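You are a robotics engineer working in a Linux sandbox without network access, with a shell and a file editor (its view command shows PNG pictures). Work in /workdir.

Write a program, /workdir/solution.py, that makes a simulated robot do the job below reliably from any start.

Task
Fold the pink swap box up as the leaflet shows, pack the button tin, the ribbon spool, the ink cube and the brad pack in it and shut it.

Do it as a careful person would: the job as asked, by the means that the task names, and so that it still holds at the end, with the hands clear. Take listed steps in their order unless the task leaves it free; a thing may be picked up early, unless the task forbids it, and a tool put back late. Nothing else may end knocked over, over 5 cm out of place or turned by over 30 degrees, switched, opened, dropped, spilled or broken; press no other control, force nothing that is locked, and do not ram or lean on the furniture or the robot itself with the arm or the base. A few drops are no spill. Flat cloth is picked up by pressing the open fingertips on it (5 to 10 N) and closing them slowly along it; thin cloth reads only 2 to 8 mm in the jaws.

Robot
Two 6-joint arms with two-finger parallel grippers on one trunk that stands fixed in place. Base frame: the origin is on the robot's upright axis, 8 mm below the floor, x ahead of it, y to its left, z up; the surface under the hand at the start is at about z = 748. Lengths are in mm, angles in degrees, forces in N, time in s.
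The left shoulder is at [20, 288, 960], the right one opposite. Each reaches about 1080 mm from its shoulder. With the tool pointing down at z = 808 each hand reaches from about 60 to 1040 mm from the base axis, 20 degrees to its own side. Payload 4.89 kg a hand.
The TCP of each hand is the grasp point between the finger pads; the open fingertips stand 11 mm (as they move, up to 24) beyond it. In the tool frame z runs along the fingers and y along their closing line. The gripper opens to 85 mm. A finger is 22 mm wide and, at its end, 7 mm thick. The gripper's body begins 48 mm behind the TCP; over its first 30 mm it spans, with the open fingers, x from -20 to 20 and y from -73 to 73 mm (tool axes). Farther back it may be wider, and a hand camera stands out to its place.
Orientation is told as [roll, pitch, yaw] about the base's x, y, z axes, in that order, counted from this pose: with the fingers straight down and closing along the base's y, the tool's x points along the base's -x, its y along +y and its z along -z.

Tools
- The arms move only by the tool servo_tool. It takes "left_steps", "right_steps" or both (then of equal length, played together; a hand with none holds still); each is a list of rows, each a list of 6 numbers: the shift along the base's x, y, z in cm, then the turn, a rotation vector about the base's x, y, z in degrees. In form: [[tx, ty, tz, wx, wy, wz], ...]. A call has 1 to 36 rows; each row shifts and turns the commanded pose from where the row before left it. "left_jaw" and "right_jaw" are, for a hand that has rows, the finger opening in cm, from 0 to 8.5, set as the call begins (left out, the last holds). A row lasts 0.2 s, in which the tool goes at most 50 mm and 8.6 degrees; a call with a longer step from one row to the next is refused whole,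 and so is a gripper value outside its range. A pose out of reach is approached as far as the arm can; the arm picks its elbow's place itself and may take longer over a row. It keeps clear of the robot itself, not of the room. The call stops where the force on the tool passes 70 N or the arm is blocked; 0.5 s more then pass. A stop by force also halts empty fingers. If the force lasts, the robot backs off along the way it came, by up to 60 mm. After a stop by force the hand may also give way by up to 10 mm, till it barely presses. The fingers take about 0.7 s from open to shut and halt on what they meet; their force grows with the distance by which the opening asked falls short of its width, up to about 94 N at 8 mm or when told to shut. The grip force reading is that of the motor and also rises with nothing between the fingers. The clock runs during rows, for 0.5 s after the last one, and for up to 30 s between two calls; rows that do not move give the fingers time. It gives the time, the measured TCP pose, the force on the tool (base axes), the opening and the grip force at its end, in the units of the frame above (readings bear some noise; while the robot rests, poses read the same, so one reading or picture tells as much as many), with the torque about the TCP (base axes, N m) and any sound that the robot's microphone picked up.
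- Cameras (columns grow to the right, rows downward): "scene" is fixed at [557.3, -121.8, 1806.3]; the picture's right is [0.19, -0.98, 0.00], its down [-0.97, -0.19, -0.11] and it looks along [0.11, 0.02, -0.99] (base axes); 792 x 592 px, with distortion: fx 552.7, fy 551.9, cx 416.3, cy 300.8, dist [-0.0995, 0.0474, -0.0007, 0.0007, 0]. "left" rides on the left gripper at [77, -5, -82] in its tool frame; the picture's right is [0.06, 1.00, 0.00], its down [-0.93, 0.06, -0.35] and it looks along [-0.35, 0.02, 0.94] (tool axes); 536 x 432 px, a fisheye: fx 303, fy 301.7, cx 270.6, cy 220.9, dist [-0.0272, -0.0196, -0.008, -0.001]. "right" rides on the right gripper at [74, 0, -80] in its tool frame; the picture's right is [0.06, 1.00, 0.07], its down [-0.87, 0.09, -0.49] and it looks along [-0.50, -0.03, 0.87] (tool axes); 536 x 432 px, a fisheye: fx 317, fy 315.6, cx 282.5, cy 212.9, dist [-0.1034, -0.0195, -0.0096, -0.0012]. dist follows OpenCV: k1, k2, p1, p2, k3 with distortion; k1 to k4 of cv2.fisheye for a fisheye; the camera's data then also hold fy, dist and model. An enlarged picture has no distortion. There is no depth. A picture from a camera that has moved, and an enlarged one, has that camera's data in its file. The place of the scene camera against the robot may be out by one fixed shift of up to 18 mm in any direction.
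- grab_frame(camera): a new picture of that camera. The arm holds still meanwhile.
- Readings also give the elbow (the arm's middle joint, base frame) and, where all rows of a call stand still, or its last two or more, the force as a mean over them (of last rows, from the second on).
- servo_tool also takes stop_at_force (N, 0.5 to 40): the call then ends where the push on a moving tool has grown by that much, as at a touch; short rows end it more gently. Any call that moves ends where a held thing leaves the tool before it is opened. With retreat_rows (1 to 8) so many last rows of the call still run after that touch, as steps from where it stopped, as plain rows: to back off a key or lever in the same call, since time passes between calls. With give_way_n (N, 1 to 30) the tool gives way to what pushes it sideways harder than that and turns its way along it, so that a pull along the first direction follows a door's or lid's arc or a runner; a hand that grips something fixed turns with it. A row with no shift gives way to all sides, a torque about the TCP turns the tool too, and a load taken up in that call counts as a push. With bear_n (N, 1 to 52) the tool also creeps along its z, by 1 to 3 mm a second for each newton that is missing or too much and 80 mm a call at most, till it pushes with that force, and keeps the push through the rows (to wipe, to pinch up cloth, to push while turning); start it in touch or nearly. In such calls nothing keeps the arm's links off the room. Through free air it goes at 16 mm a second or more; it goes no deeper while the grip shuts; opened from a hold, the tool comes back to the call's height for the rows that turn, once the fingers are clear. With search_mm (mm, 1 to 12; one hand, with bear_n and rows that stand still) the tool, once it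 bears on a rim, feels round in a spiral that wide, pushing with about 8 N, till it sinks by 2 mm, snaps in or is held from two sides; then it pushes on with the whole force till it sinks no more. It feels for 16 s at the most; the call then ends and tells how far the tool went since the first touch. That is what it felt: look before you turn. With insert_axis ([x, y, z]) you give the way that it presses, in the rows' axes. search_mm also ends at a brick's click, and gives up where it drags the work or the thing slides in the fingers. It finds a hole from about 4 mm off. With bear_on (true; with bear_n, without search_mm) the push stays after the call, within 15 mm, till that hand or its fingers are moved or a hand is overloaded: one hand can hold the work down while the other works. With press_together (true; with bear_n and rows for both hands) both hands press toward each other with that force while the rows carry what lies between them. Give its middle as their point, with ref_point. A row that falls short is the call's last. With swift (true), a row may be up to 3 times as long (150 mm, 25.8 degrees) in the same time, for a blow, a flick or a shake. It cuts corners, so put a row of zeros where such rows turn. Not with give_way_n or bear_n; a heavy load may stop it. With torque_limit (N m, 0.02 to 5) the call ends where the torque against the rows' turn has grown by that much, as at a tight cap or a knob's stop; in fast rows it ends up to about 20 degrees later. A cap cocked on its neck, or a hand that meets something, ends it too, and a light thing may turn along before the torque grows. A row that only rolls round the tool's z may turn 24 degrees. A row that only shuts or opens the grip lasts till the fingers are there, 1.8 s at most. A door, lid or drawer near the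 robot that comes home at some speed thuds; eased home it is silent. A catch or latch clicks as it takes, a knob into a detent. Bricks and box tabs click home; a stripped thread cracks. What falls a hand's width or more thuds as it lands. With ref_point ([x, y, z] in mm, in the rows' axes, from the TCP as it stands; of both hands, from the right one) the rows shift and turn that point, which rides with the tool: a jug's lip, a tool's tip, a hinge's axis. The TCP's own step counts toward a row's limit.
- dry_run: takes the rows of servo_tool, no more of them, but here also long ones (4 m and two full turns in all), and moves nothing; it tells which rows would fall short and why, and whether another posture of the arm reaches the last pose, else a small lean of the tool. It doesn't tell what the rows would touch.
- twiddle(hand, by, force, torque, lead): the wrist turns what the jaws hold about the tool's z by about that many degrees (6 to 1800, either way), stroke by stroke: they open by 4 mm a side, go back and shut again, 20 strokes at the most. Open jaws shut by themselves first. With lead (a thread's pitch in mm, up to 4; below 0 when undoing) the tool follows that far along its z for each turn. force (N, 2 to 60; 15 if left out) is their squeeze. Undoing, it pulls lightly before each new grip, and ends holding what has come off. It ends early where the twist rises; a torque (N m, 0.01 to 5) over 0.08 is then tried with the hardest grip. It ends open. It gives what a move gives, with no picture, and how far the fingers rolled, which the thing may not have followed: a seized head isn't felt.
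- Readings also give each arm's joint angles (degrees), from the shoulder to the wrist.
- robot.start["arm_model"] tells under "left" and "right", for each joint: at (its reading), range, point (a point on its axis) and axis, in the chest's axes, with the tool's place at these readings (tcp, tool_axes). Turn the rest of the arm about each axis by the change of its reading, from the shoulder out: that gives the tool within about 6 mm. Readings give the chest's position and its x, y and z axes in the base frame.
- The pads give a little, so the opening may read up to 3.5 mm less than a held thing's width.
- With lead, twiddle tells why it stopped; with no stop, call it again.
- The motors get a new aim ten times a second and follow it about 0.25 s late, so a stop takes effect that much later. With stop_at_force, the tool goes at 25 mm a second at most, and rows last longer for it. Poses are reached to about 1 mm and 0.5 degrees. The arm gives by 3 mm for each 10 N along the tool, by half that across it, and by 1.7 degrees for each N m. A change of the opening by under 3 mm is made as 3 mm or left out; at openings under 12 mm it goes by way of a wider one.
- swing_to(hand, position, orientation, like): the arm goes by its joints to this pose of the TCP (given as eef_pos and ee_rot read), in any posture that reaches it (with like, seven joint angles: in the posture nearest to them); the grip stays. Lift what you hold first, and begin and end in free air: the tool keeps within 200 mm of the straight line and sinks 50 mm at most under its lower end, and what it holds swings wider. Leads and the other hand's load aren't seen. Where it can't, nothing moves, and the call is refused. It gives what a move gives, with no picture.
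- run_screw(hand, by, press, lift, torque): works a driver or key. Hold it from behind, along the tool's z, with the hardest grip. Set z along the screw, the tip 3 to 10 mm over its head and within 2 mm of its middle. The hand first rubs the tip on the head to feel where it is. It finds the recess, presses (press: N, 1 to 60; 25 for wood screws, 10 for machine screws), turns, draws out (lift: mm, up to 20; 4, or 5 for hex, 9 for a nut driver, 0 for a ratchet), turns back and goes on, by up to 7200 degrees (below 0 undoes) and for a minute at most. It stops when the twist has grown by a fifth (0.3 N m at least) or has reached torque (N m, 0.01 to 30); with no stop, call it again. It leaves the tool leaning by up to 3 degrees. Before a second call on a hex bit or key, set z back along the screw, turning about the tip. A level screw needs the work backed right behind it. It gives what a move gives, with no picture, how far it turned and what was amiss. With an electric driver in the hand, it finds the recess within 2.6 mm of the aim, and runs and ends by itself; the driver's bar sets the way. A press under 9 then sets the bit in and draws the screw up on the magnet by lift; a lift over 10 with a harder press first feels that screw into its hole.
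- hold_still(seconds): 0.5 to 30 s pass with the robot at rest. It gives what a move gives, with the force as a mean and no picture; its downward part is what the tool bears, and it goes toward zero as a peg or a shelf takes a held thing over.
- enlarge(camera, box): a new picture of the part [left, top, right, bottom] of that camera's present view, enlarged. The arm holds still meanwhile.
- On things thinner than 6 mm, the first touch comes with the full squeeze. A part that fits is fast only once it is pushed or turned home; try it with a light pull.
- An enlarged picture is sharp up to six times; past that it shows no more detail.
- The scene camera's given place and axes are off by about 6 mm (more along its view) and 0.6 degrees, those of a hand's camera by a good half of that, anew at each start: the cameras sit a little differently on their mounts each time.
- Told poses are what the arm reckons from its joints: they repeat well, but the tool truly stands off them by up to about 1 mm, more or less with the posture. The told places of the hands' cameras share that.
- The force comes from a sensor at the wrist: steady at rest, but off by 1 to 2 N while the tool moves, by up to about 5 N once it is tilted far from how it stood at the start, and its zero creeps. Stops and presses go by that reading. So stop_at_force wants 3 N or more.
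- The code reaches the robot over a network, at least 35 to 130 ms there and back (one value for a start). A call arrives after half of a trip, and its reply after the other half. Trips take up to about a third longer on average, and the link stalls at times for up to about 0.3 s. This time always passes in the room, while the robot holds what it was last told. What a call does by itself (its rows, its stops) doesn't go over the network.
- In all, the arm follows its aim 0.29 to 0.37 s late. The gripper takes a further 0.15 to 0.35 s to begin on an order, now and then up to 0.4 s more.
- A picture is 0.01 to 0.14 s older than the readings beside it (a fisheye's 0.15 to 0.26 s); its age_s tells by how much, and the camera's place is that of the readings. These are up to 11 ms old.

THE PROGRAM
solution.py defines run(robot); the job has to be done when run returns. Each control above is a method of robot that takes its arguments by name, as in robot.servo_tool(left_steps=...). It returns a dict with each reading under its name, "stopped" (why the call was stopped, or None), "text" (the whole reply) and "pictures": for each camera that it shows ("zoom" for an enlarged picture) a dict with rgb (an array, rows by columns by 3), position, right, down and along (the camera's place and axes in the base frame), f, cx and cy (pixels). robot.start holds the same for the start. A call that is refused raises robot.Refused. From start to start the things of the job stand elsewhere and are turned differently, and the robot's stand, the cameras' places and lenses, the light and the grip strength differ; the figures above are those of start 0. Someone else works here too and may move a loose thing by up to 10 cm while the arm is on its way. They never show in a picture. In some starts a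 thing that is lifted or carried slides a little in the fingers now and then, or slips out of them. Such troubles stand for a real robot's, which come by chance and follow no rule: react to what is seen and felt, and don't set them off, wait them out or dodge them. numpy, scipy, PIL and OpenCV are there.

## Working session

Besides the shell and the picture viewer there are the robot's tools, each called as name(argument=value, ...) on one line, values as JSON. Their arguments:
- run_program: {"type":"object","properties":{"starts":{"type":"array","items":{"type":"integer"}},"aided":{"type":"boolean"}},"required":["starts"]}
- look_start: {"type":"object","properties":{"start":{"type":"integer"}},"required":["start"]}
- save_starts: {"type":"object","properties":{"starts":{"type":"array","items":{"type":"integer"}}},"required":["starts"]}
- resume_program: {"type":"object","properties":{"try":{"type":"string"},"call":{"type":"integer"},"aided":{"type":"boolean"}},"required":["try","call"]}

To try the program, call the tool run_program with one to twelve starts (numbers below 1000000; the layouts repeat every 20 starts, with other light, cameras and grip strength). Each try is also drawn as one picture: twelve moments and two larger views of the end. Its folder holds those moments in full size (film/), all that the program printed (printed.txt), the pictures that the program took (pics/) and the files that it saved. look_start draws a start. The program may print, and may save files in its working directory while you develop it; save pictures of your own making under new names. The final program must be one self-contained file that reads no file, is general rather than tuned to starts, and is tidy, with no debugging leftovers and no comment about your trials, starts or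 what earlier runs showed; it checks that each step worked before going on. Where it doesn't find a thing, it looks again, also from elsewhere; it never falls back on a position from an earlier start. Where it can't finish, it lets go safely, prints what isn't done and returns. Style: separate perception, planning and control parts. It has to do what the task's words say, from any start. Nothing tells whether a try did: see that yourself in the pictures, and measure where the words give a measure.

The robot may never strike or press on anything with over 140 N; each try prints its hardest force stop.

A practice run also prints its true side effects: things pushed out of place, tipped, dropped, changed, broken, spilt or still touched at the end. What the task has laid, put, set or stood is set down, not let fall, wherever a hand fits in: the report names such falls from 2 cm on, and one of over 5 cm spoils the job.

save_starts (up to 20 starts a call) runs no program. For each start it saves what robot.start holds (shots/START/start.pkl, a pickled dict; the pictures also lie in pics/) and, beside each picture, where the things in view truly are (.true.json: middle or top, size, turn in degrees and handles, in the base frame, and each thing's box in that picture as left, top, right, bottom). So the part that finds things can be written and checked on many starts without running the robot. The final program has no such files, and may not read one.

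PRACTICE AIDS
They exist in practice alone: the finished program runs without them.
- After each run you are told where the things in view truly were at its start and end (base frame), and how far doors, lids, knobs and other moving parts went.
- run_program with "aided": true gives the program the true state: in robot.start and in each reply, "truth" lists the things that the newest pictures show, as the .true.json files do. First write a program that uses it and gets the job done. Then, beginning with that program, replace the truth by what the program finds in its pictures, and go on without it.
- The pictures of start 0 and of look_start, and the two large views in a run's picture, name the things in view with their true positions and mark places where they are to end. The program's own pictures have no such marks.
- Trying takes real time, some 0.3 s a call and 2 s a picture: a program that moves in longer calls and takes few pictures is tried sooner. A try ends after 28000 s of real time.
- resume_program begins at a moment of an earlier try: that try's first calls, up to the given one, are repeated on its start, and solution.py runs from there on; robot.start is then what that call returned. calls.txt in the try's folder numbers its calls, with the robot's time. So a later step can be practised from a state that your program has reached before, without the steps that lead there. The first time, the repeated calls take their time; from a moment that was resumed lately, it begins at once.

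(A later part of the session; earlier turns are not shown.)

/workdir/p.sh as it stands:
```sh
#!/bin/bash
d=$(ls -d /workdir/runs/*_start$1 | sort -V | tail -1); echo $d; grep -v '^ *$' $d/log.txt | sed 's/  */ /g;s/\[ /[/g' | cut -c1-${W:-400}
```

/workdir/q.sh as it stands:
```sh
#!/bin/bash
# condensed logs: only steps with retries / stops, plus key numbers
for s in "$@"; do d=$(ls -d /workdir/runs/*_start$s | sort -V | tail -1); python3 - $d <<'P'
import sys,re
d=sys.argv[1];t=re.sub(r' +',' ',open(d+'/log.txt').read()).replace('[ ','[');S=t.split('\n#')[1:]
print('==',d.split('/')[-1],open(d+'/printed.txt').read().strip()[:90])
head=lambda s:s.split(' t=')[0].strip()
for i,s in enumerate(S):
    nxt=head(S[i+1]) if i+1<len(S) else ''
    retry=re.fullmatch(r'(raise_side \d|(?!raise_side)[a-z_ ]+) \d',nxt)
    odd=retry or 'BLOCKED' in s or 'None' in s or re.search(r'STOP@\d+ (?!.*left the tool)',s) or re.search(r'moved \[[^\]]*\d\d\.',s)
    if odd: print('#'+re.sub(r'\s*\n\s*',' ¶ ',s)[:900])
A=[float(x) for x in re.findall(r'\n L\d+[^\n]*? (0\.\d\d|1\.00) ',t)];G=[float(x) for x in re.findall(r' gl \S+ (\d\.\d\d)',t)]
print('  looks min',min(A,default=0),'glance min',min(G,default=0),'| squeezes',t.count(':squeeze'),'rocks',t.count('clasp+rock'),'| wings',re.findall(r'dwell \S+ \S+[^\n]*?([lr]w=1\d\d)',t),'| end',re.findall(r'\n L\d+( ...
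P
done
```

run_program(starts=[58,26,29,36,39,45], aided=true)

```text
start 58: the program ran to its end; ended at 801 s after 451 calls; force stops 0; side effects: none; picture: runs/062_start58/film.png
truly, at the start (base frame, mm): pink swap box middle [780.0, 248.0, 733.0], turned 151.0 degrees; button tin middle [872.0, -94.0, 748.0], turned -65.0 degrees; pink swap box inside top [779.0, 246.0, 735.0], turned 151.0 degrees; ribbon spool middle [911.0, -198.0, 748.0], turned 164.0 degrees; ink cube middle [844.0, -146.0, 748.0], turned -33.0 degrees; brad pack middle [969.0, -108.0, 747.0], turned -52.0 degrees; pink swap box right side middle [677.0, 304.0, 733.0], turned to 0.0 degrees (shut 90.0, open 0.0); pink swap box right front ear middle [729.0, 398.0, 733.0], turned to -0.0 degrees (shut 90.0, open 0.0); pink swap box front wall middle [831.0, 341.0, 733.0], turned to -0.0 degrees (shut 90.0, open 0.0); pink swap box wall top middle [845.0, 366.0, 733.0], turned to -0.0 degrees (shut 90.0, open 0.0); pink swap box inner wall middle [858.0, 391.0, 733.0], turned to -0.0 degrees (shut 90.0, open 0.0); pink swap box right back ear middle [626.0, 210.0, 733.0], turned to 0.0 degrees (shut 90.0, open 0.0); pink swap box back wall middle [728.0, 154.0, 733.0], turned to -0.0 degrees (shut 90.0, open 0.0); pink swap box left side middle [882.0, 191.0, 733.0], turned to 0.0 degrees (shut 90.0, open 0.0); pink swap box left front ear middle [933.0, 286.0, 733.0], turned to -0.0 degrees (shut 90.0, open 0.0); pink swap box lid flap middle [633.0, -20.0, 733.0], turned to 0.0 degrees (shut 90.0, open 0.0)
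truly, at the end (base frame, mm): pink swap box middle [716.0, 90.0, 733.0], turned 169.0 degrees; button tin middle [751.0, 110.0, 744.0], turned -75.0 degrees; pink swap box inside top [716.0, 88.0, 735.0], turned 169.0 degrees; ribbon spool middle [739.0, 45.0, 745.0], turned 154.0 degrees; ink cube middle [686.0, 118.0, 744.0], turned -11.0 degrees; brad pack middle [672.0, 60.0, 744.0], turned -102.0 degrees; pink swap box right back ear middle [640.0, 24.0, 758.0], turned to 89.5 degrees (shut 90.0, open 0.0); pink swap box wall top middle [731.0, 167.0, 784.0], turned to 80.2 degrees (shut 90.0, open 0.0); pink swap box right side middle [627.0, 107.0, 759.0], turned to 91.2 degrees (shut 90.0, open 0.0); pink swap box right lid wing middle [632.0, 101.0, 762.0], turned to 97.0 degrees (shut 90.0, open 0.0); pink swap box back wall middle [701.0, 9.0, 759.0], turned to 87.6 degrees (shut 90.0, open 0.0); pink swap box lid middle [715.0, 83.0, 781.0], turned to 94.4 degrees (shut 90.0, open 0.0); pink swap box inner wall middle [730.0, 163.0, 760.0], turned to 98.8 degrees (shut 90.0, open 0.0); pink swap box front wall middle [731.0, 170.0, 759.0], turned to 89.5 degrees (shut 90.0, open 0.0); pink swap box lid flap middle [729.0, 159.0, 758.0], turned to 85.4 degrees (shut 90.0, open 0.0); pink swap box left back ear middle [764.0, 1.0, 758.0], turned to 89.5 degrees (shut 90.0, open 0.0)
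truly, parts that move: pink swap box right side turns from 90 (shut) to 0 (open) degrees: 0 at the start, 0 to 158.4 on the way, 91.2 at the end; pink swap box right front ear turns from 90 (shut) to 0 (open) degrees: -0 at the start, -70.5 to 152.1 on the way, 89.6 at the end; pink swap box front wall turns from 90 (shut) to 0 (open) degrees: -0 at the start, -0 to 90.5 on the way, 89.5 at the end; pink swap box wall top turns from 90 (shut) to 0 (open) degrees: -0 at the start, -0 to 98.7 on the way, 80.2 at the end; pink swap box inner wall turns from 90 (shut) to 0 (open) degrees: -0 at the start, -0 to 116.6 on the way, 98.8 at the end; pink swap box right back ear turns from 90 (shut) to 0 (open) degrees: 0 at the start, -70.4 to 151.3 on the way, 89.5 at the end; pink swap box back wall turns from 90 (shut) to 0 (open) degrees: -0 at the start, -1.2 to 90.5 on the way, 87.6 at the end; pink swap box left side turns from 90 (shut) to 0 (open) degrees: 0 at the start, 0 to 158.3 on the way, 90.9 at the end
The box is folded, packed and shut.

start 26: the program ran to its end; ended at 736 s after 396 calls; force stops 0; side effects: none; picture: runs/062_start26/film.png
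truly, at the start (base frame, mm): pink swap box middle [611.0, -58.0, 740.0], turned -109.0 degrees; button tin middle [693.0, -408.0, 753.0], turned -71.0 degrees; pink swap box inside top [612.0, -59.0, 741.0], turned -109.0 degrees; ribbon spool middle [616.0, -286.0, 753.0], turned 48.0 degrees; ink cube middle [629.0, -364.0, 754.0], turned 37.0 degrees; brad pack middle [698.0, -310.0, 752.0], turned -52.0 degrees; pink swap box left side middle [649.0, 52.0, 740.0], turned to 0.0 degrees (shut 90.0, open 0.0); pink swap box left back ear middle [749.0, 17.0, 740.0], turned to 0.0 degrees (shut 90.0, open 0.0); pink swap box left front ear middle [547.0, 87.0, 740.0], turned to -0.0 degrees (shut 90.0, open 0.0); pink swap box back wall middle [712.0, -93.0, 740.0], turned to -0.0 degrees (shut 90.0, open 0.0); pink swap box front wall middle [510.0, -23.0, 740.0], turned to -0.0 degrees (shut 90.0, open 0.0); pink swap box wall top middle [483.0, -14.0, 740.0], turned to -0.0 degrees (shut 90.0, open 0.0); pink swap box inner wall middle [457.0, -5.0, 740.0], turned to -0.0 degrees (shut 90.0, open 0.0); pink swap box left lid wing middle [845.0, -27.0, 740.0], turned to 0.0 degrees (shut 90.0, open 0.0); pink swap box right side middle [573.0, -168.0, 740.0], turned to 0.0 degrees (shut 90.0, open 0.0); pink swap box lid middle [808.0, -126.0, 740.0], turned to 0.0 degrees (shut 90.0, open 0.0)
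truly, at the end (base frame, mm): pink swap box middle [575.0, -46.0, 740.0], turned -48.0 degrees; button tin middle [697.0, -415.0, 753.0], turned -69.0 degrees; pink swap box inside top [577.0, -45.0, 741.0], turned -48.0 degrees; ribbon spool middle [616.0, -286.0, 753.0], turned 48.0 degrees; ink cube middle [629.0, -364.0, 754.0], turned 37.0 degrees; brad pack middle [698.0, -310.0, 752.0], turned -52.0 degrees; pink swap box wall top middle [517.0, -98.0, 789.0], turned to 92.5 degrees (shut 90.0, open 0.0); pink swap box left lid wing middle [649.0, 133.0, 826.0], turned to 98.5 degrees (shut 90.0, open 0.0); pink swap box left side middle [514.0, 22.0, 765.0], turned to 90.4 degrees (shut 90.0, open 0.0); pink swap box front wall middle [514.0, -101.0, 765.0], turned to 89.4 degrees (shut 90.0, open 0.0); pink swap box inner wall middle [520.0, -96.0, 765.0], turned to 86.7 degrees (shut 90.0, open 0.0); pink swap box left back ear middle [592.0, 54.0, 764.0], turned to 88.0 degrees (shut 90.0, open 0.0); pink swap box lid flap middle [751.0, 112.0, 881.0], turned to 63.2 degrees (shut 90.0, open 0.0); pink swap box lid middle [713.0, 78.0, 810.0], turned to 21.1 degrees (shut 90.0, open 0.0); pink swap box right side middle [636.0, -114.0, 765.0], turned to 91.4 degrees (shut 90.0, open 0.0); pink swap box back wall middle [653.0, 24.0, 749.0], turned to 21.3 degrees (shut 90.0, open 0.0)
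truly, parts that move: pink swap box left side turns from 90 (shut) to 0 (open) degrees: 0 at the start, 0 to 158.7 on the way, 90.4 at the end; pink swap box left back ear turns from 90 (shut) to 0 (open) degrees: 0 at the start, -71.6 to 150.4 on the way, 88 at the end; pink swap box left front ear turns from 90 (shut) to 0 (open) degrees: -0 at the start, -71.6 to 150.3 on the way, 89.6 at the end; pink swap box back wall turns from 90 (shut) to 0 (open) degrees: -0 at the start, -0.8 to 85.1 on the way, 21.3 at the end; pink swap box front wall turns from 90 (shut) to 0 (open) degrees: -0 at the start, -0 to 90.5 on the way, 89.4 at the end; pink swap box wall top turns from 90 (shut) to 0 (open) degrees: -0 at the start, -0 to 98.2 on the way, 92.5 at the end; pink swap box inner wall turns from 90 (shut) to 0 (open) degrees: -0 at the start, -0 to 121.1 on the way, 86.7 at the end; pink swap box left lid wing turns from 90 (shut) to 0 (open) degrees: 0 at the start, 0 to 168.1 on the way, 98.5 at the end
Stopped: the box is no longer where it was. Not done: pack the button tin; pack the ribbon spool; pack the ink cube; pack the brad pack; shut the box.

start 29: the program ran to its end; ended at 646 s after 372 calls; force stops 0; side effects: none; picture: runs/062_start29/film.png
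truly, at the start (base frame, mm): pink swap box middle [544.0, 93.0, 747.0], turned -70.0 degrees; button tin middle [441.0, -205.0, 761.0], turned 14.0 degrees; pink swap box inside top [545.0, 94.0, 748.0], turned -70.0 degrees; ribbon spool middle [474.0, -332.0, 761.0], turned 78.0 degrees; ink cube middle [434.0, -261.0, 761.0], turned -11.0 degrees; brad pack middle [524.0, -224.0, 760.0], turned -120.0 degrees; pink swap box back wall middle [644.0, 129.0, 747.0], turned to -0.0 degrees (shut 90.0, open 0.0); pink swap box left side middle [505.0, 203.0, 747.0], turned to 0.0 degrees (shut 90.0, open 0.0); pink swap box front wall middle [443.0, 57.0, 747.0], turned to -0.0 degrees (shut 90.0, open 0.0); pink swap box left back ear middle [605.0, 238.0, 747.0], turned to 0.0 degrees (shut 90.0, open 0.0); pink swap box right side middle [583.0, -17.0, 747.0], turned to 0.0 degrees (shut 90.0, open 0.0); pink swap box wall top middle [417.0, 47.0, 747.0], turned to -0.0 degrees (shut 90.0, open 0.0); pink swap box left front ear middle [403.0, 166.0, 747.0], turned to -0.0 degrees (shut 90.0, open 0.0); pink swap box right back ear middle [683.0, 19.0, 747.0], turned to 0.0 degrees (shut 90.0, open 0.0); pink swap box inner wall middle [390.0, 38.0, 747.0], turned to -0.0 degrees (shut 90.0, open 0.0); pink swap box right front ear middle [482.0, -53.0, 747.0], turned to -0.0 degrees (shut 90.0, open 0.0)
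truly, at the end (base frame, mm): pink swap box middle [471.0, 38.0, 747.0], turned -72.0 degrees; button tin middle [435.0, 57.0, 758.0], turned -28.0 degrees; pink swap box inside top [473.0, 38.0, 748.0], turned -72.0 degrees; ribbon spool middle [496.0, 78.0, 758.0], turned 66.0 degrees; ink cube middle [452.0, -5.0, 758.0], turned 17.0 degrees; brad pack middle [516.0, 15.0, 757.0], turned -162.0 degrees; pink swap box right front ear middle [415.0, -45.0, 772.0], turned to 89.6 degrees (shut 90.0, open 0.0); pink swap box wall top middle [396.0, 14.0, 796.0], turned to 92.4 degrees (shut 90.0, open 0.0); pink swap box left side middle [444.0, 125.0, 772.0], turned to 90.1 degrees (shut 90.0, open 0.0); pink swap box left lid wing middle [450.0, 119.0, 774.0], turned to 98.0 degrees (shut 90.0, open 0.0); pink swap box right side middle [499.0, -50.0, 772.0], turned to 90.0 degrees (shut 90.0, open 0.0); pink swap box right lid wing middle [501.0, -42.0, 774.0], turned to 96.9 degrees (shut 90.0, open 0.0); pink swap box front wall middle [393.0, 13.0, 772.0], turned to 89.4 degrees (shut 90.0, open 0.0); pink swap box inner wall middle [400.0, 15.0, 772.0], turned to 86.8 degrees (shut 90.0, open 0.0); pink swap box lid flap middle [404.0, 16.0, 770.0], turned to 85.1 degrees (shut 90.0, open 0.0); pink swap box lid middle [478.0, 40.0, 794.0], turned to 94.6 degrees (shut 90.0, open 0.0)
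truly, parts that move: pink swap box back wall turns from 90 (shut) to 0 (open) degrees: -0 at the start, -0.6 to 90.5 on the way, 87.7 at the end; pink swap box left side turns from 90 (shut) to 0 (open) degrees: 0 at the start, 0 to 159.2 on the way, 90.1 at the end; pink swap box front wall turns from 90 (shut) to 0 (open) degrees: -0 at the start, -0 to 90.5 on the way, 89.4 at the end; pink swap box left back ear turns from 90 (shut) to 0 (open) degrees: 0 at the start, -73.3 to 151.5 on the way, 89.5 at the end; pink swap box right side turns from 90 (shut) to 0 (open) degrees: 0 at the start, 0 to 158.4 on the way, 90 at the end; pink swap box wall top turns from 90 (shut) to 0 (open) degrees: -0 at the start, -0 to 98.3 on the way, 92.4 at the end; pink swap box left front ear turns from 90 (shut) to 0 (open) degrees: -0 at the start, -73.3 to 149.2 on the way, 89.6 at the end; pink swap box right back ear turns from 90 (shut) to 0 (open) degrees: 0 at the start, -70.7 to 151.1 on the way, 89.5 at the end
The box is folded, packed and shut.

start 36: the program ran to its end; ended at 779 s after 435 calls; force stops 0; side effects: none; picture: runs/062_start36/film.png
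truly, at the start (base frame, mm): pink swap box middle [544.0, -21.0, 746.0], turned 28.0 degrees; button tin middle [603.0, -308.0, 760.0], turned 95.0 degrees; pink swap box inside top [544.0, -20.0, 747.0], turned 28.0 degrees; ribbon spool middle [573.0, -399.0, 760.0], turned 170.0 degrees; ink cube middle [519.0, -333.0, 759.0], turned 42.0 degrees; brad pack middle [638.0, -360.0, 758.0], turned -157.0 degrees; pink swap box back wall middle [493.0, 73.0, 746.0], turned to -0.0 degrees (shut 90.0, open 0.0); pink swap box right side middle [647.0, 34.0, 746.0], turned to -0.0 degrees (shut 90.0, open 0.0); pink swap box right back ear middle [596.0, 128.0, 746.0], turned to 0.0 degrees (shut 90.0, open 0.0); pink swap box front wall middle [595.0, -115.0, 746.0], turned to -0.0 degrees (shut 90.0, open 0.0); pink swap box left side middle [442.0, -77.0, 746.0], turned to 0.0 degrees (shut 90.0, open 0.0); pink swap box right front ear middle [698.0, -60.0, 746.0], turned to -0.0 degrees (shut 90.0, open 0.0); pink swap box wall top middle [609.0, -140.0, 746.0], turned to -0.0 degrees (shut 90.0, open 0.0); pink swap box left back ear middle [391.0, 16.0, 746.0], turned to 0.0 degrees (shut 90.0, open 0.0); pink swap box lid middle [445.0, 162.0, 746.0], turned to -0.0 degrees (shut 90.0, open 0.0); pink swap box inner wall middle [622.0, -165.0, 746.0], turned to 0.0 degrees (shut 90.0, open 0.0)
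truly, at the end (base frame, mm): pink swap box middle [559.0, -82.0, 746.0], turned -46.0 degrees; button tin middle [528.0, -73.0, 757.0], turned 48.0 degrees; pink swap box inside top [560.0, -81.0, 747.0], turned -46.0 degrees; ribbon spool middle [569.0, -34.0, 758.0], turned -174.0 degrees; ink cube middle [564.0, -128.0, 756.0], turned 43.0 degrees; brad pack middle [610.0, -83.0, 756.0], turned -137.0 degrees; pink swap box wall top middle [502.0, -136.0, 796.0], turned to 90.4 degrees (shut 90.0, open 0.0); pink swap box left lid wing middle [504.0, -17.0, 774.0], turned to 94.8 degrees (shut 90.0, open 0.0); pink swap box left side middle [496.0, -16.0, 771.0], turned to 90.7 degrees (shut 90.0, open 0.0); pink swap box front wall middle [500.0, -138.0, 771.0], turned to 89.4 degrees (shut 90.0, open 0.0); pink swap box inner wall middle [505.0, -133.0, 771.0], turned to 88.8 degrees (shut 90.0, open 0.0); pink swap box lid flap middle [508.0, -130.0, 769.0], turned to 85.2 degrees (shut 90.0, open 0.0); pink swap box left back ear middle [572.0, 18.0, 770.0], turned to 89.5 degrees (shut 90.0, open 0.0); pink swap box left front ear middle [460.0, -91.0, 770.0], turned to 89.6 degrees (shut 90.0, open 0.0); pink swap box lid middle [564.0, -77.0, 793.0], turned to 94.5 degrees (shut 90.0, open 0.0); pink swap box back wall middle [619.0, -25.0, 771.0], turned to 87.6 degrees (shut 90.0, open 0.0)
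truly, parts that move: pink swap box back wall turns from 90 (shut) to 0 (open) degrees: -0 at the start, -0.9 to 90 on the way, 87.6 at the end; pink swap box right side turns from 90 (shut) to 0 (open) degrees: -0 at the start, -0 to 158.8 on the way, 90.7 at the end; pink swap box right back ear turns from 90 (shut) to 0 (open) degrees: 0 at the start, -71.9 to 149 on the way, 89.5 at the end; pink swap box front wall turns from 90 (shut) to 0 (open) degrees: -0 at the start, -0 to 90.5 on the way, 89.4 at the end; pink swap box left side turns from 90 (shut) to 0 (open) degrees: 0 at the start, 0 to 159.1 on the way, 90.7 at the end; pink swap box right front ear turns from 90 (shut) to 0 (open) degrees: -0 at the start, -72 to 148.6 on the way, 89.6 at the end; pink swap box wall top turns from 90 (shut) to 0 (open) degrees: -0 at the start, -0 to 98.8 on the way, 90.4 at the end; pink swap box left back ear turns from 90 (shut) to 0 (open) degrees: 0 at the start, -72.8 to 150.8 on the way, 89.5 at the end
The box is folded, packed and shut.

start 39: the program ran to its end; ended at 649 s after 353 calls; force stops 0; side effects: none; picture: runs/062_start39/film.png
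truly, at the start (base frame, mm): pink swap box middle [649.0, -106.0, 739.0], turned -126.0 degrees; button tin middle [628.0, -379.0, 753.0], turned -168.0 degrees; pink swap box inside top [650.0, -107.0, 740.0], turned -126.0 degrees; ribbon spool middle [592.0, -507.0, 754.0], turned 149.0 degrees; ink cube middle [546.0, -399.0, 753.0], turned -147.0 degrees; brad pack middle [689.0, -419.0, 752.0], turned 103.0 degrees; pink swap box front wall middle [563.0, -43.0, 739.0], turned to -0.0 degrees (shut 90.0, open 0.0); pink swap box wall top middle [540.0, -27.0, 739.0], turned to -0.0 degrees (shut 90.0, open 0.0); pink swap box inner wall middle [517.0, -11.0, 739.0], turned to -0.0 degrees (shut 90.0, open 0.0); pink swap box left front ear middle [630.0, 51.0, 739.0], turned to -0.0 degrees (shut 90.0, open 0.0); pink swap box right front ear middle [494.0, -137.0, 739.0], turned to -0.0 degrees (shut 90.0, open 0.0); pink swap box left side middle [717.0, -12.0, 739.0], turned to 0.0 degrees (shut 90.0, open 0.0); pink swap box right side middle [581.0, -201.0, 739.0], turned to 0.0 degrees (shut 90.0, open 0.0); supplies board middle [624.0, -423.0, 740.0], turned -156.0 degrees; pink swap box back wall middle [736.0, -169.0, 739.0], turned to -0.0 degrees (shut 90.0, open 0.0); pink swap box left back ear middle [803.0, -74.0, 739.0], turned to 0.0 degrees (shut 90.0, open 0.0)
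truly, at the end (base frame, mm): pink swap box middle [601.0, -77.0, 739.0], turned -126.0 degrees; button tin middle [596.0, -36.0, 750.0], turned -174.0 degrees; pink swap box inside top [602.0, -78.0, 740.0], turned -126.0 degrees; ribbon spool middle [647.0, -71.0, 751.0], turned 142.0 degrees; ink cube middle [556.0, -86.0, 750.0], turned -127.0 degrees; brad pack middle [608.0, -128.0, 749.0], turned 143.0 degrees; pink swap box wall top middle [537.0, -31.0, 789.0], turned to 89.2 degrees (shut 90.0, open 0.0); pink swap box right side middle [547.0, -151.0, 764.0], turned to 91.5 degrees (shut 90.0, open 0.0); pink swap box right lid wing middle [554.0, -149.0, 766.0], turned to 94.8 degrees (shut 90.0, open 0.0); pink swap box front wall middle [535.0, -29.0, 764.0], turned to 89.4 degrees (shut 90.0, open 0.0); pink swap box inner wall middle [541.0, -33.0, 764.0], turned to 90.0 degrees (shut 90.0, open 0.0); pink swap box lid flap middle [544.0, -36.0, 762.0], turned to 85.1 degrees (shut 90.0, open 0.0); pink swap box lid middle [606.0, -82.0, 786.0], turned to 94.7 degrees (shut 90.0, open 0.0); pink swap box right back ear middle [627.0, -175.0, 763.0], turned to 89.5 degrees (shut 90.0, open 0.0); pink swap box left side middle [655.0, -4.0, 764.0], turned to 90.1 degrees (shut 90.0, open 0.0); pink swap box left lid wing middle [655.0, -12.0, 766.0], turned to 97.0 degrees (shut 90.0, open 0.0)
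truly, parts that move: pink swap box front wall turns from 90 (shut) to 0 (open) degrees: -0 at the start, -0 to 90.5 on the way, 89.4 at the end; pink swap box wall top turns from 90 (shut) to 0 (open) degrees: -0 at the start, -0 to 98.3 on the way, 89.2 at the end; pink swap box inner wall turns from 90 (shut) to 0 (open) degrees: -0 at the start, -0 to 113.5 on the way, 90 at the end; pink swap box left front ear turns from 90 (shut) to 0 (open) degrees: -0 at the start, -71.6 to 146.3 on the way, 89.6 at the end; pink swap box right front ear turns from 90 (shut) to 0 (open) degrees: -0 at the start, -75.5 to 149 on the way, 89.6 at the end; pink swap box left side turns from 90 (shut) to 0 (open) degrees: 0 at the start, 0 to 158.7 on the way, 90.1 at the end; pink swap box right side turns from 90 (shut) to 0 (open) degrees: 0 at the start, 0 to 159.9 on the way, 91.5 at the end; pink swap box back wall turns from 90 (shut) to 0 (open) degrees: -0 at the start, -0.4 to 90.5 on the way, 87.7 at the end
The box is folded, packed and shut.

start 45: the program ran to its end; ended at 720 s after 393 calls; force stops 0; side effects: none; picture: runs/062_start45/film.png
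truly, at the start (base frame, mm): pink swap box middle [506.0, -50.0, 750.0], turned -35.0 degrees; button tin middle [501.0, -291.0, 765.0], turned -13.0 degrees; pink swap box inside top [507.0, -49.0, 752.0], turned -35.0 degrees; ribbon spool middle [617.0, -351.0, 764.0], turned 139.0 degrees; ink cube middle [584.0, -260.0, 764.0], turned -81.0 degrees; brad pack middle [546.0, -365.0, 763.0], turned 142.0 degrees; pink swap box right lid wing middle [713.0, 63.0, 750.0], turned to 0.0 degrees (shut 90.0, open 0.0); pink swap box lid middle [624.0, 121.0, 750.0], turned to 0.0 degrees (shut 90.0, open 0.0); pink swap box right back ear middle [662.0, -29.0, 750.0], turned to 0.0 degrees (shut 90.0, open 0.0); pink swap box back wall middle [566.0, 38.0, 750.0], turned to -0.0 degrees (shut 90.0, open 0.0); pink swap box lid flap middle [679.0, 201.0, 750.0], turned to 0.0 degrees (shut 90.0, open 0.0); pink swap box right side middle [602.0, -117.0, 750.0], turned to 0.0 degrees (shut 90.0, open 0.0); pink swap box left lid wing middle [539.0, 184.0, 750.0], turned to 0.0 degrees (shut 90.0, open 0.0); supplies board middle [570.0, -330.0, 752.0], turned 109.0 degrees; pink swap box left back ear middle [470.0, 104.0, 750.0], turned to 0.0 degrees (shut 90.0, open 0.0); pink swap box left side middle [410.0, 16.0, 750.0], turned to 0.0 degrees (shut 90.0, open 0.0)
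truly, at the end (base frame, mm): pink swap box middle [527.0, -32.0, 750.0], turned -21.0 degrees; button tin middle [489.0, -44.0, 762.0], turned 39.0 degrees; pink swap box inside top [527.0, -30.0, 752.0], turned -21.0 degrees; ribbon spool middle [509.0, 15.0, 761.0], turned 148.0 degrees; ink cube middle [550.0, -67.0, 761.0], turned -110.0 degrees; brad pack middle [572.0, -5.0, 760.0], turned 70.0 degrees; pink swap box wall top middle [499.0, -105.0, 800.0], turned to 89.4 degrees (shut 90.0, open 0.0); pink swap box left back ear middle [495.0, 64.0, 775.0], turned to 89.5 degrees (shut 90.0, open 0.0); pink swap box left front ear middle [441.0, -83.0, 775.0], turned to 89.6 degrees (shut 90.0, open 0.0); pink swap box front wall middle [498.0, -108.0, 775.0], turned to 89.4 degrees (shut 90.0, open 0.0); pink swap box inner wall middle [500.0, -101.0, 776.0], turned to 89.8 degrees (shut 90.0, open 0.0); pink swap box left lid wing middle [449.0, 3.0, 778.0], turned to 95.7 degrees (shut 90.0, open 0.0); pink swap box lid flap middle [502.0, -97.0, 774.0], turned to 85.4 degrees (shut 90.0, open 0.0); pink swap box left side middle [441.0, 1.0, 775.0], turned to 89.9 degrees (shut 90.0, open 0.0); pink swap box back wall middle [556.0, 46.0, 775.0], turned to 87.6 degrees (shut 90.0, open 0.0); pink swap box lid middle [529.0, -25.0, 798.0], turned to 94.4 degrees (shut 90.0, open 0.0)
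truly, parts that move: pink swap box right lid wing turns from 90 (shut) to 0 (open) degrees: 0 at the start, 0 to 165.8 on the way, 96.2 at the end; pink swap box lid turns from 90 (shut) to 0 (open) degrees: 0 at the start, 0 to 94.4 on the way, 94.4 at the end; pink swap box right back ear turns from 90 (shut) to 0 (open) degrees: 0 at the start, -68.6 to 149.3 on the way, 89.5 at the end; pink swap box back wall turns from 90 (shut) to 0 (open) degrees: -0 at the start, -0.2 to 90.5 on the way, 87.6 at the end; pink swap box lid flap turns from 90 (shut) to 0 (open) degrees: 0 at the start, -1 to 118 on the way, 85.4 at the end; pink swap box right side turns from 90 (shut) to 0 (open) degrees: 0 at the start, 0 to 157.8 on the way, 91 at the end; pink swap box left lid wing turns from 90 (shut) to 0 (open) degrees: 0 at the start, 0 to 165.6 on the way, 95.7 at the end; pink swap box left back ear turns from 90 (shut) to 0 (open) degrees: 0 at the start, -74.1 to 151.1 on the way, 89.5 at the end
The box is folded, packed and shut.
```

```bash
cd /workdir && ./q.sh 58 26 29 36 39 45
```

```text
== 062_start58 The box is folded, packed and shut.
# lock_front t=317 c170 gl 0.8 0.92 press r 19N l:near+roll+turn [-1 -1 4] t0 fw=90 wt=98 iw=31 ¶ STOP@179 stopped in row 3 (left hand): the held thing left the tool; the commanded pose is now the measured one [] ¶ l:clasp+rock [2 2 7] t0 fw=90 wt=63 iw=117 l:squeeze [1 0 7] t0 fw=90 wt=64 iw=116 press r 28N l:ease [0 -1 2] t0 fw=90 wt=72 iw=108 l:squeeze [0 0 0] t0 fw=90 wt=74 iw=106 press r 6N l:open+leave [0 0 0] t0 fw=90 wt=76 iw=103 BLOCKED the holding hand did not meet the card where it was seen ¶ L17 moved [6. 3. 2.] 0.90 fw=89 wt=69(-7) iw=25 lfe=78 rfe=78(-12) ¶ 
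# lock_front 1 t=371 c203 gl 0.4 0.95 press r 21N l:near+roll+turn [-2 -3 1] t0 fw=90 wt=76 iw=103 l:clasp+rock [0 3 6] t0 fw=90 wt=63 iw=116 l:squeeze [1 1 6] t0 fw=90 wt=64 iw=116 press r 29N l:ease [-1 -2 1] t0 fw=90 wt=78 iw=102 l:squeeze [-1 1 1] t0 fw=90 wt=78 iw=102 press r 1N l:open+leave [0 0 1] t0 fw=90 wt=81 iw=98 : click, click BLOCKED the holding hand did not meet the card where it was seen ¶ L18 moved [8. -0. 1.] 0.89 wt=71(-10) iw=22 rfe=78(-12) ¶ 
  looks min 0.7 glance min 0.65 | squeezes 5 rocks 3 | wings ['lw=162', 'rw=166'] | end  moved [2. 4. 0.] 0.90 wt=90(+10) iw=90(-9) bw=85 l=94 f=61(-24)
== 062_start26 Stopped: the box is no longer where it was. Not done: pack the button tin; pack the ribbon
# pack button tin t=548 c278 I25 but [1.6 -1.6] lower False 0.1mm g47.2/0N g45.6/5N g45.2/31N gl ! 0.38 g45.2/31N lower True 5.2mm BLOCKED the box is no longer where it was ¶ L26 0.85 ¶ 
# pack button tin 1 t=584 c300 I27 but [1.6 1.4] I28 but [1.6 -0.6] lower False -0.2mm g48.0/0N g45.2/6N g45.2/30N gl ! 0.36 g45.2/30N lower True 5.3mm BLOCKED the box is no longer where it was ¶ L29 0.83 ¶ 
# pack button tin 2 t=621 c324 I30 but [1.6 0.4] I31 but [1.6 -1.6] lower False 0.5mm g48.0/0N g45.2/7N g45.2/31N gl ! 0.38 g45.2/31N lower True 5.7mm BLOCKED the box is no longer where it was ¶ L32 0.82 ¶ 
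# pack button tin 3 t=659 c348 I33 but [1.6 1.4] I34 but [1.6 -0.6] lower False 0.1mm g48.0/0N g45.2/7N g45.2/31N gl ! 0.38 g45.2/30N lower True 2.3mm BLOCKED the box is no longer where it was ¶ L35 0.83 ¶ 
# pack button tin 4 t=696 c372 I36 but [1.6 1.4] I37 but [1.6 -0.6] lower False 0.9mm g48.0/0N g45.2/6N g45.2/31N gl ! 0.36 g45.2/31N lower True 6.1mm BLOCKED the box is no longer where it was ¶ L38 0.83 ¶ real 1026.224362373352 ¶ 
  looks min 0.64 glance min 0.36 | squeezes 1 rocks 1 | wings ['lw=168', 'rw=170', 'rw=100'] | end  0.83 
== 062_start29 The box is folded, packed and shut.
# get_ready t=0 c0 I1 bra [-2.2 -3.5 3.4] I2 ink None I3 ink None I4 rib [-3.2 -1.5] I5 but None I6 but None I7 ink [-0.8 -7.9 2.3] I8 but [-4.7 -3.6] ¶ L9 err [-4.2 -3.7 2.4 -0.3] 0.72 ¶ press l 16N ¶ L10 err [-3.2 -3.6 -0.4 -0.1] 0.72 ¶ room [0. -30.] room [0. -30.]
  looks min 0.72 glance min 0.76 | squeezes 1 rocks 1 | wings ['lw=168', 'rw=166'] | end  0.91 bw=86 l=94 f=65(-20)
== 062_start36 The box is folded, packed and shut.
# get_ready t=0 c0 I1 bra None I2 ink None I3 rib None I4 but None I5 bra [-3.3 -6.8 3.6] I6 ink [-4.7 -3.5 -0.4] I7 rib [-4.5 -4.7] I8 but [-4.5 -2. ] ¶ L9 err [-1.7 -3.9 3.3 -0. ] 0.77 ¶ press r 16N ¶ L10 0.79 ¶ 
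# shut t=624 c335 ¶ L38 0.86 ¶ gl 1.0 0.86 l:near+raise [-1 2 1] t0 bw=35 l=62 lbe=88 rbe=87 l:swing [-1 8 1] t3 bw=67 l=59 lbe=106 rbe=105 BLOCKED stopped in row 9 (left hand): the force on the tool changed by as much as was asked; the commanded pose now lies on the row's line, as far along as the tool got ¶ L39 moved [-16. -15. 0.] 0.88 bw=15 l=39 ¶ 
# shut 1 t=653 c354 ¶ L40 0.86 ¶ gl 0.6 0.79 l:near+raise [-1 2 1] t0 bw=34 l=56 lbe=88 rbe=87 l:swing [0 7 1] t3 bw=67 l=59 lbe=105 rbe=104 BLOCKED stopped in row 9 (left hand): the force on the tool changed by as much as was asked; the commanded pose now lies on the row's line, as far along as the tool got ¶ L41 moved [-21. -19. -0.] 0.91 ¶ 
# shut 2 t=682 c373 ¶ L42 0.89 ¶ gl 0.5 0.80 l:near+raise [-1 2 0] t0 bw=34 l=55 lbe=88 rbe=87 l:swing [-1 7 1] t2 bw=67 l=59 lbe=104 rbe=104 BLOCKED stopped in row 9 (left hand): the force on the tool changed by as much as was asked; the commanded pose now lies on the row's line, as far along as the tool got ¶ L43 moved [-15. -14. -0.] 0.89 ¶ 
# shut 3 t=710 c392 ¶ L44 0.91 ¶ gl 0.5 0.80 l:near+raise [0 1 1] t0 bw=35 l=55 lbe=88 rbe=87 l:swing [0 8 1] t3 bw=68 l=58 lbe=105 rbe=104 BLOCKED stopped in row 9 (left hand): the force on the tool changed by as much as was asked; the commanded pose now lies on the row's line, as far along as the tool got ¶ L45 0.90 bw=20 ¶ 
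  looks min 0.77 glance min 0.71 | squeezes 1 rocks 1 | wings ['lw=164', 'rw=166'] | end  0.89 bw=85 l=95 f=61(-25)
== 062_start39 The box is folded, packed and shut.
  looks min 0.82 glance min 0.63 | squeezes 1 rocks 1 | wings ['lw=167', 'rw=163'] | end  0.86 bw=86 l=94 f=66(-19)
== 062_start45 The box is folded, packed and shut.
# pack button tin t=525 c261 I24 but [-1.8 2. ] lower False 0.0mm g48.0/0N g46.0/3N g45.1/37N ¶ STOP@270 stopped in row 6 (right hand): the held thing left the tool; the commanded pose is now the measured one [] ¶ gl 1.0 0.83 g41.1/0N BLOCKED the thing slipped out of the fingers ¶ L25 0.91 ¶ 
# pack button tin 1 t=551 c279 I26 but [-0.8 1. ] I27 but [-2.8 0. ] lower False 0.4mm g48.0/0N g45.5/8N g45.5/42N ¶ STOP@290 stopped in row 5 (right hand): the held thing left the tool; the commanded pose is now the measured one [] ¶ gl 0.9 0.84 g41.6/0N BLOCKED the thing slipped out of the fingers ¶ L28 0.91 ¶ 
  looks min 0.82 glance min 0.76 | squeezes 1 rocks 1 | wings ['lw=166', 'rw=166'] | end  0.88 bw=87 l=93 f=66(-20)
```

```bash
cd /workdir && W=1000 ./p.sh 36 | sed -n '/raise_back t/,/pack button/p;/# shut 4/,$p' | grep -v '# pack'; echo; W=900 ./p.sh 45 | sed -n '/pack button tin 2/,/pack ink/p';  W=900 ./p.sh 58 | sed -n '/# square_side/,/# lock_front t/p;/# lock_front 2/,/# raise_back/p' | cut -c1-600; for s in 58 26 29 39 45; do W=900 ./p.sh $s | grep -A1 -E '# raise_back|# shape_lid| f=11[0-9] .*\]' | grep -oE '(bw=[0-9]+ l=[0-9]+|tow .*)' | tr '\n' ';'; W=900 ./p.sh $s | grep -oE 'near\+raise.{0,90}'; echo; done
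```

```text
# raise_back t=340 c176 room [60. -15.] gl 0.8 0.80 l: [0 1 -1] 
 L21 0.95 wt=90 ls=90 lfe=90 rfe=90
 gl 0.9 0.95 press r 27N feel -2.0mm 2.7N feel -2.0mm 6.9N dwell 2N 28N bw=63 l: [1 1 0] 
 L22 0.91 bw=24 l=17 f=2
# shape_lid t=389 c206 spin l lw 39 -15 spin l rw 31 -105 spin l f 35 0 gl 1.2 0.95 press r 29N l: [3 3 6] tow -0.1mm 2N dwell 5N 28N f=-1 l=5 bw=87
 L23 err [-1.1 -3.1 -0.1 0. ] 0.92 bw=61 l=28 rw=1
 spin l lw 39 -15 l: [-1 3 5] dwell 5N 4N lw=164 l=27 bw=63 r: [2 3 -2] 
 L24 0.94 f=-1 lw=94
 spin l rw 33 -90 l: [2 2 4] dwell 5N 4N rw=166 lw=96 r: [-1 0 -1] 
 L25 0.85 f=3(+4) rw=98
 spin l f 35 30 l: [-1 0 1] 
 L26 0.83 f=6(+6)
 press r 31N dwell 8N 31N f=112 lw=96 l: [0 1 0] 
 L27 0.86 bw=9 l=14 f=61
# shut 4 t=739 c411 
 L46 0.90 
 gl 0.3 0.81 l:near+raise [-1 2 1] t0 bw=36 l=54 lbe=88 rbe=87 l:swing [-1 2 0] t0 bw=86 l=66 f=63 lbe=89 rbe=89 r:near+bend [-1 -3 1] t0 bw=84 l=68 f=109 lbe=89 rbe=89 r:away [-1 2 -2] t0 bw=86 l=80 f=92 lbe=89 rbe=89 l:down [0 1 3] t0 bw=90 l=89 f=91 lbe=90 rbe=90 r:press [-1 2 1] t0 bw=90 l=92 f=88 lbe=90 rbe=90 l:leave [-1 1 0] t0 l=94 f=85 r:leave [-1 2 -2] t0 bw=88 l=94 f=85 lbe=90 rbe=90 dwell 1N 3N f=85 bw=88 l=94
 L47 0.89 bw=85 l=95 f=61(-25)
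real 1166.4165949821472

# pack button tin 2 t=577 c299 I29 but [-0.8 0. ] I30 but [-2.8 -1. ] lower False -0.1mm g47.3/0N g45.5/8N g45.5/40N gl 0.9 0.83 g45.5/41N lower True 11.0mm r:leave [1 0 0] I31 but [-1.2 1.9]
# pack ribbon spool t=604 c318 I32 rib [-0.5 -0.6] lower False -0.4mm g43.1/0N g40.5/0N g40.0/25N gl 0.6 0.88 g40.0/25N lower True 4.7mm r:leave [1 0 0] I33 rib [0.4 -0.3]
# pack ink cube t=629 c335 I34 ink [0.3 -0.3 2.3] lower False 0.3mm g36.1/0N g33.2/0N g32.8/27N gl 0.4 0.84 g32.8/27N lower True 5.7mm r:leave [1 0 0] I35 ink [1.1 1.1 1. ]
# square_side left side t=243 c125 gl 0.8 0.89 press l 28N dwell 31N 11N ls=92 r: [0 0 0] 
 L14 0.91 ls=92
# square_side right side t=264 c138 gl 0.6 0.93 press r 28N dwell 6N 26N rs=92 l: [-1 1 0] 
 L15 0.95 rs=93
# raise_front t=283 c151 gl 0.7 0.65 press r 30N feel 0.0mm 4.1N feel -3.2mm 6.2N dwell 5N 31N iw=15 wt=70 fw=90 l: [0 0 0] 
 L16 0.96 fw=48 wt=40 rbe=91
# lock_front t=317 c170 gl 0.8 0.92 press r 19N l:near+roll+turn [-1 -1 4] t0 fw=90 wt=98 iw=31 
# lock_front 2 t=423 c235 gl 0.5 0.93 press r 20N l:near+roll+turn [1 -2 -1] t0 fw=90 wt=81 iw=98 l:clasp+rock [-2 4 4] t0 fw=90 wt=68 iw=112 l:squeeze [0 1 7] t0 fw=90 wt=69 iw=111 press r 27N l:ease [-1 -2 1] t0 fw=90 wt=81 iw=100 : click, click l:open+leave [-1 0 0] t0 fw=90 wt=80 iw=99 
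 L19 moved [5. 0. 1.] 0.87 wt=71(-9) rfe=78(-12)
# raise_back t=460 c259 room [-15. -15.] gl 0.3 0.70 l: [0 0 0] 
tow 2.0mm -3N dwell 27N 5N f=-3 iw=99 wt=80 l=14 bw=79;bw=56 l=35;bw=16 l=26;near+raise [0 1 1] t0 bw=41 l=45 lbe=87 rbe=88 r:swing [1 4 4] t0 bw=90 l=58 f=65 lbe=90 rbe=90 l:ne

tow -1.6mm -7N dwell 33N 4N iw=87 l=8 bw=83;bw=50 l=38;bw=22 l=20;
tow -1.9mm 0N dwell 4N 30N f=-1 iw=87 l=5 bw=86;bw=54 l=36;bw=18 l=18;near+raise [0 1 1] t0 bw=53 l=35 lbe=89 rbe=88 l:swing [0 1 1] t0 bw=90 l=60 f=65 lbe=90 rbe=90 r:ne

tow -0.6mm -4N dwell 26N 3N f=-2 l=8 bw=84;bw=22 l=14;near+raise [1 1 0] t0 bw=64 l=23 lbe=88 rbe=89 r:swing [0 1 1] t0 bw=90 l=58 f=66 lbe=90 rbe=90 l:ne

bw=30 l=10;tow -0.4mm -2N dwell 5N 28N f=-1 l=4 bw=87;bw=68 l=22;bw=28 l=9;near+raise [1 3 4] t0 bw=72 l=15 lbe=88 rbe=89 l:swing [0 4 4] t0 bw=90 l=59 f=68 lbe=90 rbe=90 r:ne
```

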